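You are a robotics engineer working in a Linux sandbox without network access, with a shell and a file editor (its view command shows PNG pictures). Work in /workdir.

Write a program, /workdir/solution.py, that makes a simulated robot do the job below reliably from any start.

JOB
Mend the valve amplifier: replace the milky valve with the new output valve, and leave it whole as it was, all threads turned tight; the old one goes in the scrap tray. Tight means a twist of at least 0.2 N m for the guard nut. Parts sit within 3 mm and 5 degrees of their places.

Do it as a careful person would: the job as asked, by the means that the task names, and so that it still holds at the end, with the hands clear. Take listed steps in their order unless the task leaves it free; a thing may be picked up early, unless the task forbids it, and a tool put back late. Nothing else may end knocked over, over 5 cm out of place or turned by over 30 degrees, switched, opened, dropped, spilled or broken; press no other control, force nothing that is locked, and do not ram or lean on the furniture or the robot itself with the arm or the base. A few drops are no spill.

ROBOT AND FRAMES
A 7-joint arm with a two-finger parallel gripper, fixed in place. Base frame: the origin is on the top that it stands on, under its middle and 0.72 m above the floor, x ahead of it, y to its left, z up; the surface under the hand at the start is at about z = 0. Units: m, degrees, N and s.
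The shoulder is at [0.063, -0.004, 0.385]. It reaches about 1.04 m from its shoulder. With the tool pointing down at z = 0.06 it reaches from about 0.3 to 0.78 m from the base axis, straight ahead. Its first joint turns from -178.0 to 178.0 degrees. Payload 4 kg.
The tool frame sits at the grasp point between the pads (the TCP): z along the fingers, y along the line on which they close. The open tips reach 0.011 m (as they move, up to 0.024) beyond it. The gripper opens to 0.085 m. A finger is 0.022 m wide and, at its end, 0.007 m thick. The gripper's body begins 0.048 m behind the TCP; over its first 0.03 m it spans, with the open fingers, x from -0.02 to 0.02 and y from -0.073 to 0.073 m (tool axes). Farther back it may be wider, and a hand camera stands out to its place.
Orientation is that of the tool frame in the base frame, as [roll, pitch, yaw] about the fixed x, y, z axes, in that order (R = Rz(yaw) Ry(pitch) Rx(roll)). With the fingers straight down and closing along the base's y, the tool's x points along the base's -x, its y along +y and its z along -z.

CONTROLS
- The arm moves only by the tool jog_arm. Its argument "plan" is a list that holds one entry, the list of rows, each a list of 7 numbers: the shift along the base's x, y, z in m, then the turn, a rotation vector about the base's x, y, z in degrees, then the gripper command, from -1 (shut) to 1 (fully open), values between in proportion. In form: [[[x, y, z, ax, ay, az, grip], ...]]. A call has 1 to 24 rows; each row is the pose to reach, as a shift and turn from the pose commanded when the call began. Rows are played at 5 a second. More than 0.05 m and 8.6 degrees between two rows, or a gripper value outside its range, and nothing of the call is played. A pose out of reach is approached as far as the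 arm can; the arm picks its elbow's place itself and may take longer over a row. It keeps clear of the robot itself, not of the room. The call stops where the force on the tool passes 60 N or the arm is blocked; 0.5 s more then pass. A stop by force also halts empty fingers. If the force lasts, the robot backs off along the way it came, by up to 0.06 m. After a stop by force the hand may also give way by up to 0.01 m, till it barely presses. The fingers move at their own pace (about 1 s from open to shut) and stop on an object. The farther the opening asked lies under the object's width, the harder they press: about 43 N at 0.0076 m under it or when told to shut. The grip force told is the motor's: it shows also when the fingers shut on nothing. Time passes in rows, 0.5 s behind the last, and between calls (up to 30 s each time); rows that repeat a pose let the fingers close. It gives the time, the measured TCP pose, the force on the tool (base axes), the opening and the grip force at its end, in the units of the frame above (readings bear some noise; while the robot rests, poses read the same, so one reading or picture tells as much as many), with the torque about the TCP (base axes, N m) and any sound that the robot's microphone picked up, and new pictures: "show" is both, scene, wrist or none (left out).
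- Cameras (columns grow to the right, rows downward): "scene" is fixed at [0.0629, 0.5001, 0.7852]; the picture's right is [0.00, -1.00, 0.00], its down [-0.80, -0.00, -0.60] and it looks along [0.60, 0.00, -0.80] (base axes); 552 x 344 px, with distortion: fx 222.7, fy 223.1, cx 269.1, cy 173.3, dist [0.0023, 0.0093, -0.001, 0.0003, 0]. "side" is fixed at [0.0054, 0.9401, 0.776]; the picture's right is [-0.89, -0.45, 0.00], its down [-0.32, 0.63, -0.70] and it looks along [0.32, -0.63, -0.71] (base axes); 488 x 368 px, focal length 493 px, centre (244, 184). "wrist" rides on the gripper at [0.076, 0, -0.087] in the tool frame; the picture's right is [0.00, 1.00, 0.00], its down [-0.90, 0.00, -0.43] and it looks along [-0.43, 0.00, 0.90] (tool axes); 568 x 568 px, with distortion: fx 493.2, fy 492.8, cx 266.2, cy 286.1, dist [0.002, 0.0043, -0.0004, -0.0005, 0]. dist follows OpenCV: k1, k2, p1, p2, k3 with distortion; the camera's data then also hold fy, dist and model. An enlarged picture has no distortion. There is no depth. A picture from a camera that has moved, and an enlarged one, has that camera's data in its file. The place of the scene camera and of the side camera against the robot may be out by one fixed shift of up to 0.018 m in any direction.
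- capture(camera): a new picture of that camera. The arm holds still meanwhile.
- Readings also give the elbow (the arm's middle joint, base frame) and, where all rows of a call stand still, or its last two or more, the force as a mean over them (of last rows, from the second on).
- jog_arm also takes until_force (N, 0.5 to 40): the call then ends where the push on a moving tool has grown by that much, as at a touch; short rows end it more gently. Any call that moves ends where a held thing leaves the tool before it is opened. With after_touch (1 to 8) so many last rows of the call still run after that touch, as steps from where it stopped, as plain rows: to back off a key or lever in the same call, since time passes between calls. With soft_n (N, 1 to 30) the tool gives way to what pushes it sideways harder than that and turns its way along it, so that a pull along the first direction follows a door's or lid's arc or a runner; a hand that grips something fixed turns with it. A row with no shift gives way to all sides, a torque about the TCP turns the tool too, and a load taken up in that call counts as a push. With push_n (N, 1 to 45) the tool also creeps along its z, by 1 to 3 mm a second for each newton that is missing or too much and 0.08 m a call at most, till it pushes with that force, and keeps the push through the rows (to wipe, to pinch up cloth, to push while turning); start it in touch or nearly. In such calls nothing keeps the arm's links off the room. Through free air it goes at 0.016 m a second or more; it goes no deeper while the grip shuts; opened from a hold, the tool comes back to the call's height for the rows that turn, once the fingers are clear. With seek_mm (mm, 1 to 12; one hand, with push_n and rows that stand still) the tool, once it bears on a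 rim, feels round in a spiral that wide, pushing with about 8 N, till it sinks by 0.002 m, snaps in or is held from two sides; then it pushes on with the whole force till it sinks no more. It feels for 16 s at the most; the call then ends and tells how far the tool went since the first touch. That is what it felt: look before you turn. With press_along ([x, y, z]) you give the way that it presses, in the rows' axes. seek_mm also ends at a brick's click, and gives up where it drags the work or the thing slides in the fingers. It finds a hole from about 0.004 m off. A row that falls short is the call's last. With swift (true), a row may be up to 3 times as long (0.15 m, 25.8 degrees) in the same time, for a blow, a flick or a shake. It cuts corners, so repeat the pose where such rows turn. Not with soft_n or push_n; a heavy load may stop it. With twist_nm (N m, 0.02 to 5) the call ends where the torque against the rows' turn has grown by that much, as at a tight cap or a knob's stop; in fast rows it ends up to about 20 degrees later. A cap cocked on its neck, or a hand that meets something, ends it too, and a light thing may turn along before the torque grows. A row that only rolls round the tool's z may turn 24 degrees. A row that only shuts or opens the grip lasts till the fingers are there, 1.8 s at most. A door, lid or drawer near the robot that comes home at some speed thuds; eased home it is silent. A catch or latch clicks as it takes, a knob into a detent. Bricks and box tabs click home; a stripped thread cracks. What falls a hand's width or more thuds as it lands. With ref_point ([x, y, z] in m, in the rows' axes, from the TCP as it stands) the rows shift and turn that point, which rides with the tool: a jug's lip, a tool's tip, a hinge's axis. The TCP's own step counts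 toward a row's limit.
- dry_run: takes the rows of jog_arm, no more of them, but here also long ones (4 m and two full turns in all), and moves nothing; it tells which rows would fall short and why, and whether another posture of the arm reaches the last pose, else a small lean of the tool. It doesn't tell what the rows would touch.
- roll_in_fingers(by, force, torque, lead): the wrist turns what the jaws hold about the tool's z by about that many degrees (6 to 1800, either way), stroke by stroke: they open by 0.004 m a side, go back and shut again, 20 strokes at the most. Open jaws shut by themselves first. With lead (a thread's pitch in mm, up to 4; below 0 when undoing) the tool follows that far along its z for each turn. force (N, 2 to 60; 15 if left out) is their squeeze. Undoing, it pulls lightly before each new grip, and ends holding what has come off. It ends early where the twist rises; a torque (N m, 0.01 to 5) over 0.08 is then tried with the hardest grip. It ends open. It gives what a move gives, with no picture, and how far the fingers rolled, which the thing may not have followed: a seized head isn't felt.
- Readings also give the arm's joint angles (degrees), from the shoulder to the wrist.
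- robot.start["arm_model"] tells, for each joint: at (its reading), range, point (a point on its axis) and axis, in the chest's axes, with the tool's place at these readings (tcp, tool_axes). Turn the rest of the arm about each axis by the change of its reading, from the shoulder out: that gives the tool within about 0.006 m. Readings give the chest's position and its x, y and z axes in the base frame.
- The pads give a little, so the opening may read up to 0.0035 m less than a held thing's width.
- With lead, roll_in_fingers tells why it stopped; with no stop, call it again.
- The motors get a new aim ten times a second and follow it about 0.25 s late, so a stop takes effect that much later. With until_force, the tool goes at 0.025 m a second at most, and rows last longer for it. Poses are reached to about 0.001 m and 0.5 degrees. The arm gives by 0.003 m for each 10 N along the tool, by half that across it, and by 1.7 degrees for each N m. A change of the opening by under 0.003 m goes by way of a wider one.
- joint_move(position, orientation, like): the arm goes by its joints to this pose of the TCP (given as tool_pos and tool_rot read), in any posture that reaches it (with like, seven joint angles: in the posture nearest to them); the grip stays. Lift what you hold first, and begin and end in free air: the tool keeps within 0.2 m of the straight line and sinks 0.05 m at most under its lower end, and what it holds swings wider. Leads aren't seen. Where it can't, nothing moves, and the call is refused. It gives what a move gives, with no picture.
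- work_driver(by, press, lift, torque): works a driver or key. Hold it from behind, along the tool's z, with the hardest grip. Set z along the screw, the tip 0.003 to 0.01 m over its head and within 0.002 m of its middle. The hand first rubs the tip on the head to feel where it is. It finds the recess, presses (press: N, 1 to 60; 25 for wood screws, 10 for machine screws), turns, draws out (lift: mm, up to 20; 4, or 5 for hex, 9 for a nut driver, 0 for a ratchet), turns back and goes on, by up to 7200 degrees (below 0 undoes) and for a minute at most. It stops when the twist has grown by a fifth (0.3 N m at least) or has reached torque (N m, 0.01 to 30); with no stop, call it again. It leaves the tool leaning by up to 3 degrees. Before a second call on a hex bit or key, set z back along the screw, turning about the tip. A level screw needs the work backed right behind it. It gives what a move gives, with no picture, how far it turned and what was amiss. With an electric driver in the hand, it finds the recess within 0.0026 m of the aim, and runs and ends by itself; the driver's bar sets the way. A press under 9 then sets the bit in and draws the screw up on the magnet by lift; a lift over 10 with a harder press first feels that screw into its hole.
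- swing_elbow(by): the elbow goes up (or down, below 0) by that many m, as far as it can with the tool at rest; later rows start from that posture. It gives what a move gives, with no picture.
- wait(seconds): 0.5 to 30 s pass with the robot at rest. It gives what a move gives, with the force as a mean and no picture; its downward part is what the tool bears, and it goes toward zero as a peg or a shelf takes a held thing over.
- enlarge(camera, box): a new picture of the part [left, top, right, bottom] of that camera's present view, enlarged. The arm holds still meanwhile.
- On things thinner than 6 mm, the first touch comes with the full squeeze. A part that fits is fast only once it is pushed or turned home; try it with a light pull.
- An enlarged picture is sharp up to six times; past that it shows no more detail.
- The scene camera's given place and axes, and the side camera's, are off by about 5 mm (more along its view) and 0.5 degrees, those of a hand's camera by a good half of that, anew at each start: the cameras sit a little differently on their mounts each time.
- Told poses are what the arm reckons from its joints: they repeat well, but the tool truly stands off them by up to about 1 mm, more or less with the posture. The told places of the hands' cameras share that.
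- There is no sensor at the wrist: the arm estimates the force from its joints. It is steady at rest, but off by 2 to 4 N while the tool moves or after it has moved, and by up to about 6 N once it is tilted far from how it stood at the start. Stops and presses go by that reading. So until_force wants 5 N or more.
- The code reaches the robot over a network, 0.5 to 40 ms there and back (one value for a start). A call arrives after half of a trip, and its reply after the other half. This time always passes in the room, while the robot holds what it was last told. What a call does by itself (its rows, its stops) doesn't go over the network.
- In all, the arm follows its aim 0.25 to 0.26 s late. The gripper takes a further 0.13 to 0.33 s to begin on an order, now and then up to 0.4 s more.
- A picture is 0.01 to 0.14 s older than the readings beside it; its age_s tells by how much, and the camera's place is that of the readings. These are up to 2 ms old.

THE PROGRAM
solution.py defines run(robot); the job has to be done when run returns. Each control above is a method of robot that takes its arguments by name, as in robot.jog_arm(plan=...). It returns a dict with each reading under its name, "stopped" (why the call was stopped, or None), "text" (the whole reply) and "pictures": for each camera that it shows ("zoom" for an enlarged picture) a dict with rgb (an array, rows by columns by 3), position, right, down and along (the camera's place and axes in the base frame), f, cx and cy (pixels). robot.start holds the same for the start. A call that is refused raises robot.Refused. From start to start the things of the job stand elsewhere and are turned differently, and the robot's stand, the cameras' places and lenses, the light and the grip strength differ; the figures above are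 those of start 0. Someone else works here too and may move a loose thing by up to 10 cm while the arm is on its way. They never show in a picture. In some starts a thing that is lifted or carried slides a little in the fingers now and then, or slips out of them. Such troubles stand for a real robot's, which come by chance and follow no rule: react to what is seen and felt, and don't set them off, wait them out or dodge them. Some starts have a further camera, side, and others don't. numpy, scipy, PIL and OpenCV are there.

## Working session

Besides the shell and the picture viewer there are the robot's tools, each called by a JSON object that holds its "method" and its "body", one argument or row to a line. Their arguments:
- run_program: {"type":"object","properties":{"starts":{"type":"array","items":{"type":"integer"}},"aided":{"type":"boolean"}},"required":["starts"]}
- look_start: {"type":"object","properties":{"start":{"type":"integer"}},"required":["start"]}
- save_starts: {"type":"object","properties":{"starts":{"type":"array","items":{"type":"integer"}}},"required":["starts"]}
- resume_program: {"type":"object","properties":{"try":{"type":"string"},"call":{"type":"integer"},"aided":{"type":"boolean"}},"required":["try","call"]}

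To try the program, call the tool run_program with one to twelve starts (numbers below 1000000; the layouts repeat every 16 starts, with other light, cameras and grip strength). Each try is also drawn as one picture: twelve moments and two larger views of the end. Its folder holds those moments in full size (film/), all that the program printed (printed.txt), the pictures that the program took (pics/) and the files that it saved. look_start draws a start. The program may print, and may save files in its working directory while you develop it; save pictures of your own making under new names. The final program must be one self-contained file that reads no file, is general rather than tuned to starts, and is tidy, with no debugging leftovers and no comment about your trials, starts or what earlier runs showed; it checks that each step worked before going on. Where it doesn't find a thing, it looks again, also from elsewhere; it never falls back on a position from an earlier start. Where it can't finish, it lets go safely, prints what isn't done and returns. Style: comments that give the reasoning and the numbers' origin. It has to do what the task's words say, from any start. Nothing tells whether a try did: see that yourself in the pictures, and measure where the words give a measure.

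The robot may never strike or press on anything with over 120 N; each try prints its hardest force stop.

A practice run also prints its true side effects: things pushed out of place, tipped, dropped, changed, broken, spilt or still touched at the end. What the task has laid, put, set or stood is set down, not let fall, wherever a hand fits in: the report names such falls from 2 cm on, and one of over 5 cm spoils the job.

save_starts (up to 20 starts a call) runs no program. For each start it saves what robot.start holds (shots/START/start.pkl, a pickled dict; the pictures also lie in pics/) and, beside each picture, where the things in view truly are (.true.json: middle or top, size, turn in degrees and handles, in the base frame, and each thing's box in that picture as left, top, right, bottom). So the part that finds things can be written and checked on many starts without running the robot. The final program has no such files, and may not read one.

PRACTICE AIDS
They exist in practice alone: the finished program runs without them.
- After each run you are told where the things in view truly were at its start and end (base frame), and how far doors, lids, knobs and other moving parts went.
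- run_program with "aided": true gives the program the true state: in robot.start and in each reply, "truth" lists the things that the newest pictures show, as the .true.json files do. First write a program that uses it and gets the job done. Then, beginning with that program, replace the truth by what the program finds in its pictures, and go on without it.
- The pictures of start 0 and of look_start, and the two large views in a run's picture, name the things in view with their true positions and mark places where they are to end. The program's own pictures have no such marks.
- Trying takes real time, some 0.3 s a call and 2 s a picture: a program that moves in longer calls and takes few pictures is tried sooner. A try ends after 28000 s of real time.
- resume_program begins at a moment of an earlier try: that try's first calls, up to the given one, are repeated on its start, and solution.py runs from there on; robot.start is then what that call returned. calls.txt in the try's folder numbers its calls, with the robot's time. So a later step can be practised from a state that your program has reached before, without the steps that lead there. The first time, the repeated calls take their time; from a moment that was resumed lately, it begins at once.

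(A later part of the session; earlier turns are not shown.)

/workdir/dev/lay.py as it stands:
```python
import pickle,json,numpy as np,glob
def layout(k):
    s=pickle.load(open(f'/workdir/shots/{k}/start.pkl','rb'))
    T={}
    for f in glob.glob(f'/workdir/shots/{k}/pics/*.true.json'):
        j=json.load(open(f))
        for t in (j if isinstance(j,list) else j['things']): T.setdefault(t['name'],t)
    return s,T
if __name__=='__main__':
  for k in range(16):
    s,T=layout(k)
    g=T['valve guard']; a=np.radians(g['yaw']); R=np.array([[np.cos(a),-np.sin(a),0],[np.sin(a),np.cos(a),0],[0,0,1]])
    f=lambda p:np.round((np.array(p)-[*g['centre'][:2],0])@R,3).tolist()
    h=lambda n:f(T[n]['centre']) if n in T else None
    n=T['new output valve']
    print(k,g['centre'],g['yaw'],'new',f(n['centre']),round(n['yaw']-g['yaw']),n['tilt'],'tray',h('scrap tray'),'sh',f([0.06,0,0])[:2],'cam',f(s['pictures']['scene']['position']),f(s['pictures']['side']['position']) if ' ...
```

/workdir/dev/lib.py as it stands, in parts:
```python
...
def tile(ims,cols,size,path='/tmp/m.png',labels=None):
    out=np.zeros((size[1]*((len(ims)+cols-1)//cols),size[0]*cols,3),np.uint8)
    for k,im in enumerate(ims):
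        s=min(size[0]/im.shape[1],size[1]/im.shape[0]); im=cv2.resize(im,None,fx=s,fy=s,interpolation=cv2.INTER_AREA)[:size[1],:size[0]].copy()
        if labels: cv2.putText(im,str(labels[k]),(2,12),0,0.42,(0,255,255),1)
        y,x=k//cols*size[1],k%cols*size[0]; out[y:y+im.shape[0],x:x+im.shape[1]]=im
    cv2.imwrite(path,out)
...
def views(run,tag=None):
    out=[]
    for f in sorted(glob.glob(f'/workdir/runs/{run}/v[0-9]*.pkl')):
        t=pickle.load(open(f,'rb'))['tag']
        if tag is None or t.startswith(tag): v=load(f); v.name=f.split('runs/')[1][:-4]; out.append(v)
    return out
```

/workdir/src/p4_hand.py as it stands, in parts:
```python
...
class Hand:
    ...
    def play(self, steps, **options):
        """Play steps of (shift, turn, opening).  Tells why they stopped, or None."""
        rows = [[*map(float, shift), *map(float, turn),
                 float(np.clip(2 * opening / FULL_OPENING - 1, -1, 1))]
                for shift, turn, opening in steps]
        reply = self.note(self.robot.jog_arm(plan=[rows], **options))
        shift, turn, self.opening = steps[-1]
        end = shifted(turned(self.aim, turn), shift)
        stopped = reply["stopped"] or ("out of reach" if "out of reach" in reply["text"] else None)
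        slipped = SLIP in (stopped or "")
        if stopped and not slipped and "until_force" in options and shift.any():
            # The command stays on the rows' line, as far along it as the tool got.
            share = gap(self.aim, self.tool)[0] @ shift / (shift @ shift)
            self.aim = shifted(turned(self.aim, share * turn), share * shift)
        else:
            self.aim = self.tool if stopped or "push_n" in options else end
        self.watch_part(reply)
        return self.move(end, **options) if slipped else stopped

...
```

View /workdir/runs/035_start43/film.png

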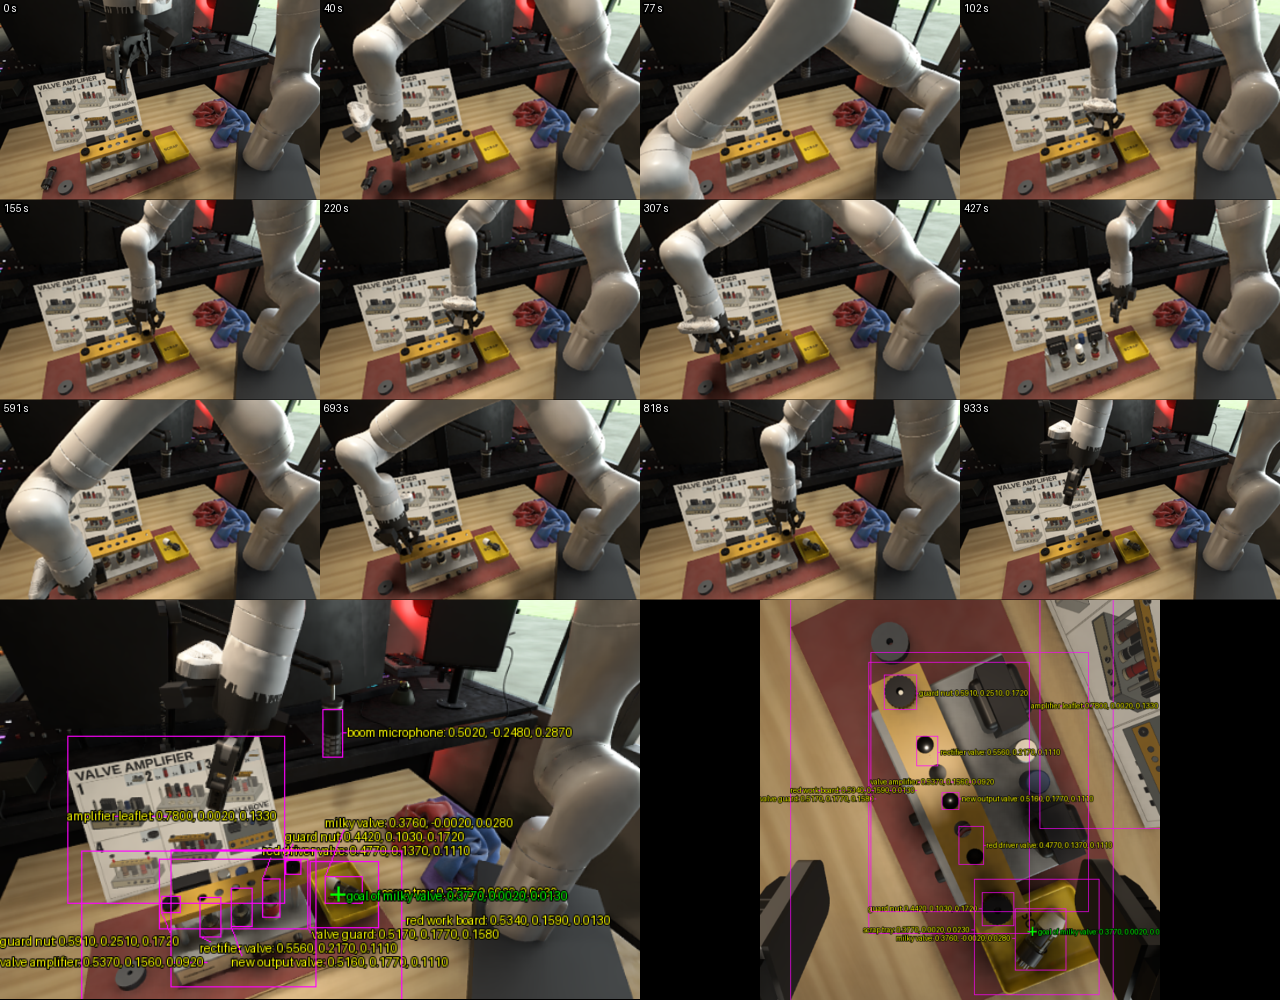

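```bash
cd /workdir && sed -n 376,432p runs/035_start44/log.txt | grep -v "# feel" | sed -E 's/ Mz [^ ]+//; s/\{n: /{/; s/until_force/uf/; s/; the commanded.*//' | cut -c1-200; cat > /tmp/t3.py <<'E'
exec(open('/workdir/dev/lib.py').read())
V=[v for v in views('035_start44') if 295<int(v.name[-3:])<335]
ims=[np.clip(v.rgb[...,::-1]*1.3,0,255).astype(np.uint8) for v in V]
tile(ims[:6],3,(400,400),labels=[v.name[-4:]+' '+v.tag for v in V])
E
python3 /tmp/t3.py
```

```text
# ===== 9 put the guard back call 295
# > approach guard
296 jog_a t628 {1,end: [0.0,0.0,0.0,0.0,0.0,0.0,68]} | [539.2,153.1,164.7] [178.5,85.8,133.7] F [1.9,6.84,0.12] w 0.068 0.1 [57,74,3,97,78,85,9] 
297 jog_a t630 {3,end: [0.0,0.0,60.0,0.0,0.0,0.0,68]} | [539.1,152.8,225.1] [178.9,85.7,134.0] F [2.1,6.3,-0.4] w 0.068 0.1 [57,66,3,101,78,85,13] 
298 joint t633 {like: [51,54,1,91,39,72,6]} | [454.6,182.7,169.7] [154.9,42.6,71.2] F [2.4,2.3,-0.3] w 0.068 0.1 [51,54,1,90,39,72,6] 
299 joint t636 {like: [46,42,0,80,0,58,-1]} | [438.5,396.0,225.1] [179.8,0.1,45.0] F [0.0,2.4,-0.1] w 0.068 0.1 [46,42,-1,80,1,59,-2] 
300 jog_a t637 {6,end: [0.0,0.0,-160.0,0.0,0.0,0.0,68]} | [439.2,396.2,65.0] [179.8,0.1,45.0] F [0.2,2.2,0.8] w 0.068 0.6 [46,56,-1,84,1,39,-2] 
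301 capture sight
# sight guard None
# > find guard
302 joint t641 {like: [41,52,-1,87,-9,41,30]} | [439.9,387.3,102.9] [-174.7,-3.0,64.7] F [-1.1,1.5,0.1] w 0.068 0.1 [42,52,-1,87,-8,41,29] 
303 joint t643 {like: [37,47,0,89,-19,43,62]} | [443.0,382.6,144.3] [-172.7,-11.2,84.7] F [-1.2,1.1,-0.3] w 0.068 0.2 [38,47,0,89,-20,43,62] 
304 joint t645 {like: [33,42,0,92,-29,45,94]} | [448.7,381.4,189.8] [-178.7,-20.5,105.6] F [0.0,1.3,0.1] w 0.068 0.1 [33,42,0,92,-28,45,93] 
305 jog_a t647 {1,end: [0.0,0.0,0.0,0.0,0.0,0.0,85]} | [448.7,381.4,189.8] [-178.7,-20.5,105.6] F [0.11,1.2,0.25] w 0.0853 0.1 [33,42,0,92,-28,45,93] 
306 capture find
# spot guard 0.59 121 
307 jog_a t648 {1,end: [0.0,0.0,0.0,0.0,0.0,0.0,68]} | [448.7,381.4,189.8] [-178.7,-20.5,105.6] F [0.2,1.0,0.35] w 0.068 0.0 [33,42,0,92,-28,45,93] 
# > nudge guard
308 jog_a t650 {1,end: [0.0,0.0,0.0,0.0,0.0,0.0,0]} | [448.7,381.4,189.8] [-178.7,-20.5,105.6] F [-0.07,0.97,0.26] w 0.0 32.4 [33,42,0,92,-28,45,93] 
309 joint t668 {like: [34,43,0,96,-22,40,50]} | [429.2,347.5,150.1] [-169.1,-9.2,66.7] F [-0.4,1.9,0.8] w 0.0 31.8 [35,43,1,97,-23,40,50] 
310 joint t671 {like: [36,45,0,101,-15,36,6]} | [411.1,314.8,117.0] [-171.0,1.6,30.0] F [0.3,1.3,-0.8] w 0.0 31.8 [35,45,-1,101,-15,36,6] 
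311 joint t674 {like: [37,46,0,106,-8,31,-37]} | [392.0,282.6,89.5] [-178.8,5.2,-7.1] F [0.2,0.3,-0.5] w 0.0 32.1 [37,46,0,106,-9,31,-36] 
312 joint t677 {like: [38,48,0,110,-2,27,-80]} | [372.6,254.4,67.1] [175.2,1.5,-43.3] F [-0.1,2.3,0.0] w 0.0 31.9 [39,48,1,110,-3,27,-79] 
313 jog_a t680 {uf: 7,n: 14,end: [0.0,0.0,-40.0,0.0,0.0,0.0,0]} | [372.1,254.7,27.9] [175.2,1.5,-43.2] F [0.8,1.1,1.0] w 0.0 32.0 [39,53,1,110,-4,22,-78] 
314 jog_a t685 {uf: 8,n: 19,end: [37.7,40.0,-0.0,0.0,0.0,0.0,0]} | [410.2,294.3,27.2] [175.2,1.5,-43.2] F [-0.3,1.9,0.1] w 0.0 32.5 [40,56,2,99,-4,30,-79] 
315 jog_a t685 {1,end: [-8.2,-8.7,0.0,0.0,0.0,0.0,0]} | [402.1,286.0,28.6] [175.3,1.5,-43.2] F [-0.6,2.5,0.2] w 0.0 31.6 [40,55,1,101,-4,29,-78] 
316 jog_a t688 {uf: 15,n: 8,end: [0.0,0.0,40.0,0.0,0.0,0.0,0]} | [401.6,285.9,67.8] [175.2,1.5,-43.2] F [0.8,0.3,-0.1] w 0.0 32.1 [40,50,2,102,-4,33,-79] 
# > find guard
317 joint t691 {like: [41,44,1,101,-2,27,-40]} | [451.8,335.4,121.5] [-174.8,-6.0,-1.1] F [-0.7,0.3,0.2] w 0.0 32.2 [41,44,1,101,-2,27,-40] 
318 joint t694 {like: [42,38,0,100,1,21,-1]} | [492.1,383.9,189.9] [179.4,-20.7,41.9] F [-0.4,2.0,1.1] w 0.0 32.5 [41,38,-1,100,4,21,-3] 
319 jog_a t696 {1,end: [0.0,0.0,0.0,0.0,0.0,0.0,85]} | [492.0,383.8,189.8] [179.5,-20.7,41.9] F [0.19,2.12,0.9] w 0.0853 0.1 [41,38,-1,100,4,21,-3] 
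320 capture find
# spot guard 0.78 121 
321 jog_a t698 {1,end: [0.0,0.0,0.0,0.0,0.0,0.0,68]} | [492.0,383.8,189.8] [179.5,-20.7,41.9] F [0.49,2.31,0.63] w 0.0685 0.0 [41,38,-1,100,4,21,-3] 
322 joint t700 {like: [41,60,0,74,0,46,4]} | [502.6,392.6,63.6] [180.0,0.3,45.5] F [-0.3,1.8,-0.9] w 0.0685 0.1 [42,61,0,73,0,46,4] 
323 capture sight
# sight guard (array([-0.52,  0.74, -0.54,  0.02, -0.13,  0.55]), '')
324 jog_a t701 {1,end: [-0.5,0.7,-0.5,0.0,-0.1,0.6,68]} | [503.3,393.7,64.3] [-180.0,0.0,46.0] F [0.3,0.3,-0.1] w 0.0685 0.0 [42,61,0,73,0,46,5] 
325 jog_a t704 {uf: 7,n: 14,end: [0.0,0.0,-40.0,0.0,0.0,-0.0,68]} | [502.6,393.7,23.8] [-180.0,0.1,46.0] F [0.0,1.5,0.7] w 0.0685 0.1 [42,65,0,73,0,43,5] 
326 jog_a t706 {1,end: [0.0,0.0,0.0,0.0,0.0,0.0,0]} | [502.7,393.7,24.2] [-180.0,0.0,46.0] F [-0.41,1.71,0.63] w 0.05 39.5 [42,65,0,73,0,42,5] 
327 jog_a t708 {uf: 15,n: 9,end: [0.0,0.0,40.0,0.0,0.0,0.0,0]} | [502.9,393.5,64.7] [-180.0,0.0,46.0] F [0.3,2.2,0.3] w 0.05 39.3 [42,60,0,73,0,46,5] 
328 jog_a t711 {6,end: [0.0,0.0,160.0,0.0,0.0,0.0,0]} | [503.0,393.5,224.1] [-180.0,0.1,46.0] F [-0.7,0.6,-0.6] w 0.05 39.8 [41,47,0,68,0,64,4] 
329 joint t713 {like: [16,38,0,88,0,54,28]} | [551.4,141.7,224.2] [179.6,0.2,44.9] F [-1.5,1.3,-2.2] w 0.05 39.3 [15,38,-1,88,2,54,28] 
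330 jog_a t714 {1,end: [0.0,0.0,-8.8,0.0,0.0,0.0,0]} | [550.6,141.5,215.1] [179.6,0.3,44.9] F [-0.4,1.6,-0.1] w 0.05 39.4 [15,38,-1,89,2,53,28] 
331 capture measure
# measure guard [-0.23 -0.16  0.1   0.   -0.42  0.1 ] 
332 jog_a t715 {1,end: [-0.1,-0.3,-20.1,0.3,-0.3,-0.1,0]} | [551.1,141.0,195.7] [179.9,-0.3,44.9] F [-0.7,0.7,-1.6] w 0.05 39.2 [15,40,-2,90,1,50,28] 
333 jog_a t717 {uf: 7,n: 9,end: [0.0,0.0,-25.0,0.0,-0.0,0.0,0]} | [552.0,141.4,175.1] [179.9,-0.2,44.9] F [0.0,1.1,-0.5] w 0.05 39.1 [15,42,-2,91,2,47,28] stopped in row 9: the force on the tool chang
334 jog_a t718 {uf: 7,n: 2,end: [0.0,0.0,-4.9,0.0,-0.0,0.0,0]} | [552.5,141.6,175.0] [179.9,-0.4,45.0] F [1.2,1.4,2.4] w 0.05 39.0 [15,42,-2,91,1,47,28] stopped in row 2: the force on the tool changed
335 jog_a t720 {1,end: [0.0,0.0,0.0,0.0,0.0,0.0,68]} | [551.3,141.4,174.9] [179.6,0.0,45.0] F [-0.75,1.3,-0.01] w 0.0685 0.2 [15,42,-1,91,2,47,27] 
336 jog_a t722 {uf: 15,n: 9,end: [0.0,0.0,40.0,0.0,0.0,0.0,68]} | [551.2,141.1,215.3] [179.5,-0.1,45.0] F [0.4,0.9,-0.5] w 0.0685 0.1 [15,38,-2,89,2,52,28] 
```

View /tmp/m.png

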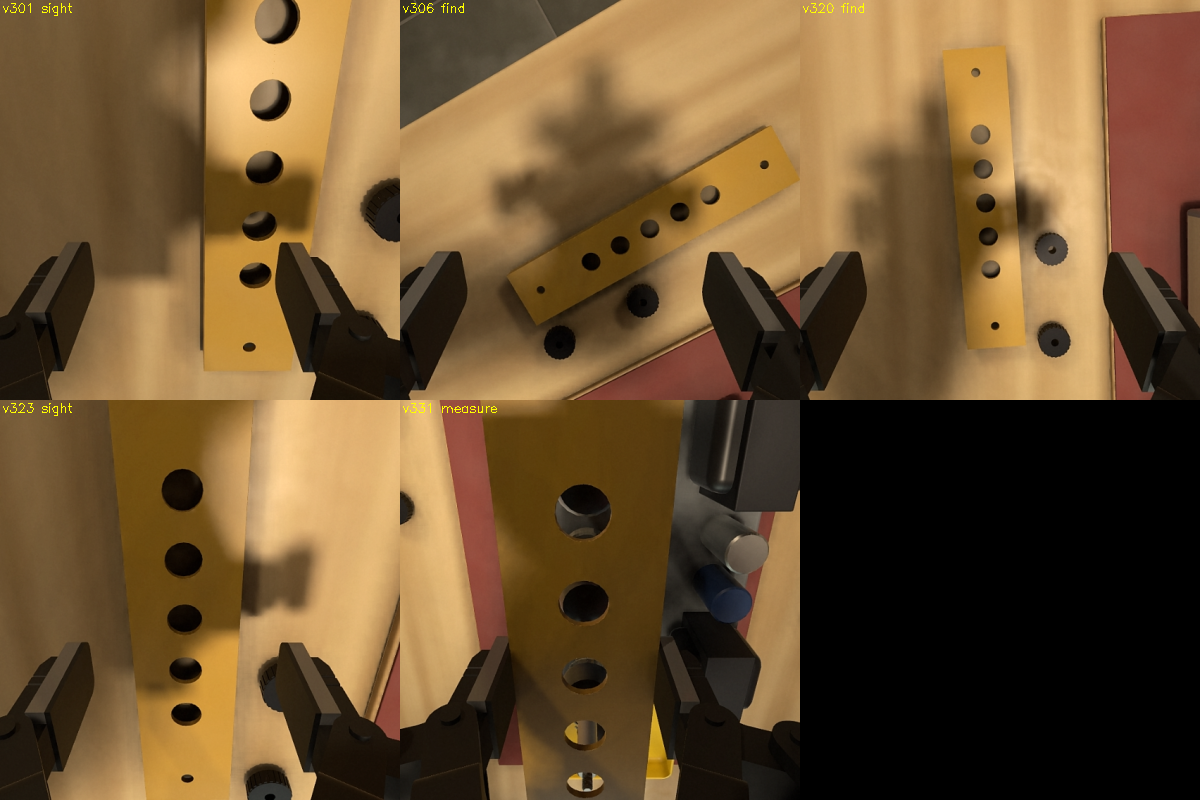

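```bash
cd /workdir && wc -l src/*.py && awk 'length>100 {print FILENAME":"FNR": "length}' src/*.py && cat dev/mk.py && python3 -m pyflakes solution.py 2>&1 | head
```

```text
  162 src/p1_geom.py
  181 src/p2_kin.py
  360 src/p3_vis.py
  299 src/p4_hand.py
  208 src/p5_parts.py
  679 src/p6_job.py
 1889 total
src/p3_vis.py:165: 107
src/p3_vis.py:166: 109
src/p3_vis.py:218: 101
src/p3_vis.py:235: 103
src/p3_vis.py:271: 101
src/p4_hand.py:26: 102
src/p4_hand.py:190: 101
src/p4_hand.py:229: 106
src/p6_job.py:439: 102
src/p6_job.py:450: 101
src/p6_job.py:507: 101
src/p6_job.py:524: 103
#!/usr/bin/env python3
# mk.py [final] | [run=DIR first=K] [last=K] [skip=a,b] [extra=file]
import sys,glob,base64,pickle
a=dict(x.split('=') if '=' in x else (x,1) for x in sys.argv[1:])
s=''.join(open(f).read() for f in sorted(glob.glob('/workdir/src/p*.py')))
if 'final' not in a:
    s+=open('/workdir/dev/wrap.py').read()+'\n'+open('/workdir/dev/main.py').read()
    if 'run' in a:
        b=open(f"/workdir/runs/{a['run']}/state{a['first']}.pk",'rb').read()
        s+=f"\nSTATE={base64.b64encode(b)!r}\nFIRST={a['first']}\n"; print('resume at call',pickle.loads(b)['ncall'])
    if 'last' in a: s+=f"\nLAST={a['last']}\n"
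    if 'skip' in a: s+=f"\nSKIP=({a['skip']},)\n"
    if 'extra' in a: s+='\n'+open(a['extra']).read()
open('/workdir/solution.py','w').write(s)
compile(s,'solution.py','exec'); print(len(s.splitlines()),'lines')
python3.13: No module named pyflakes
```

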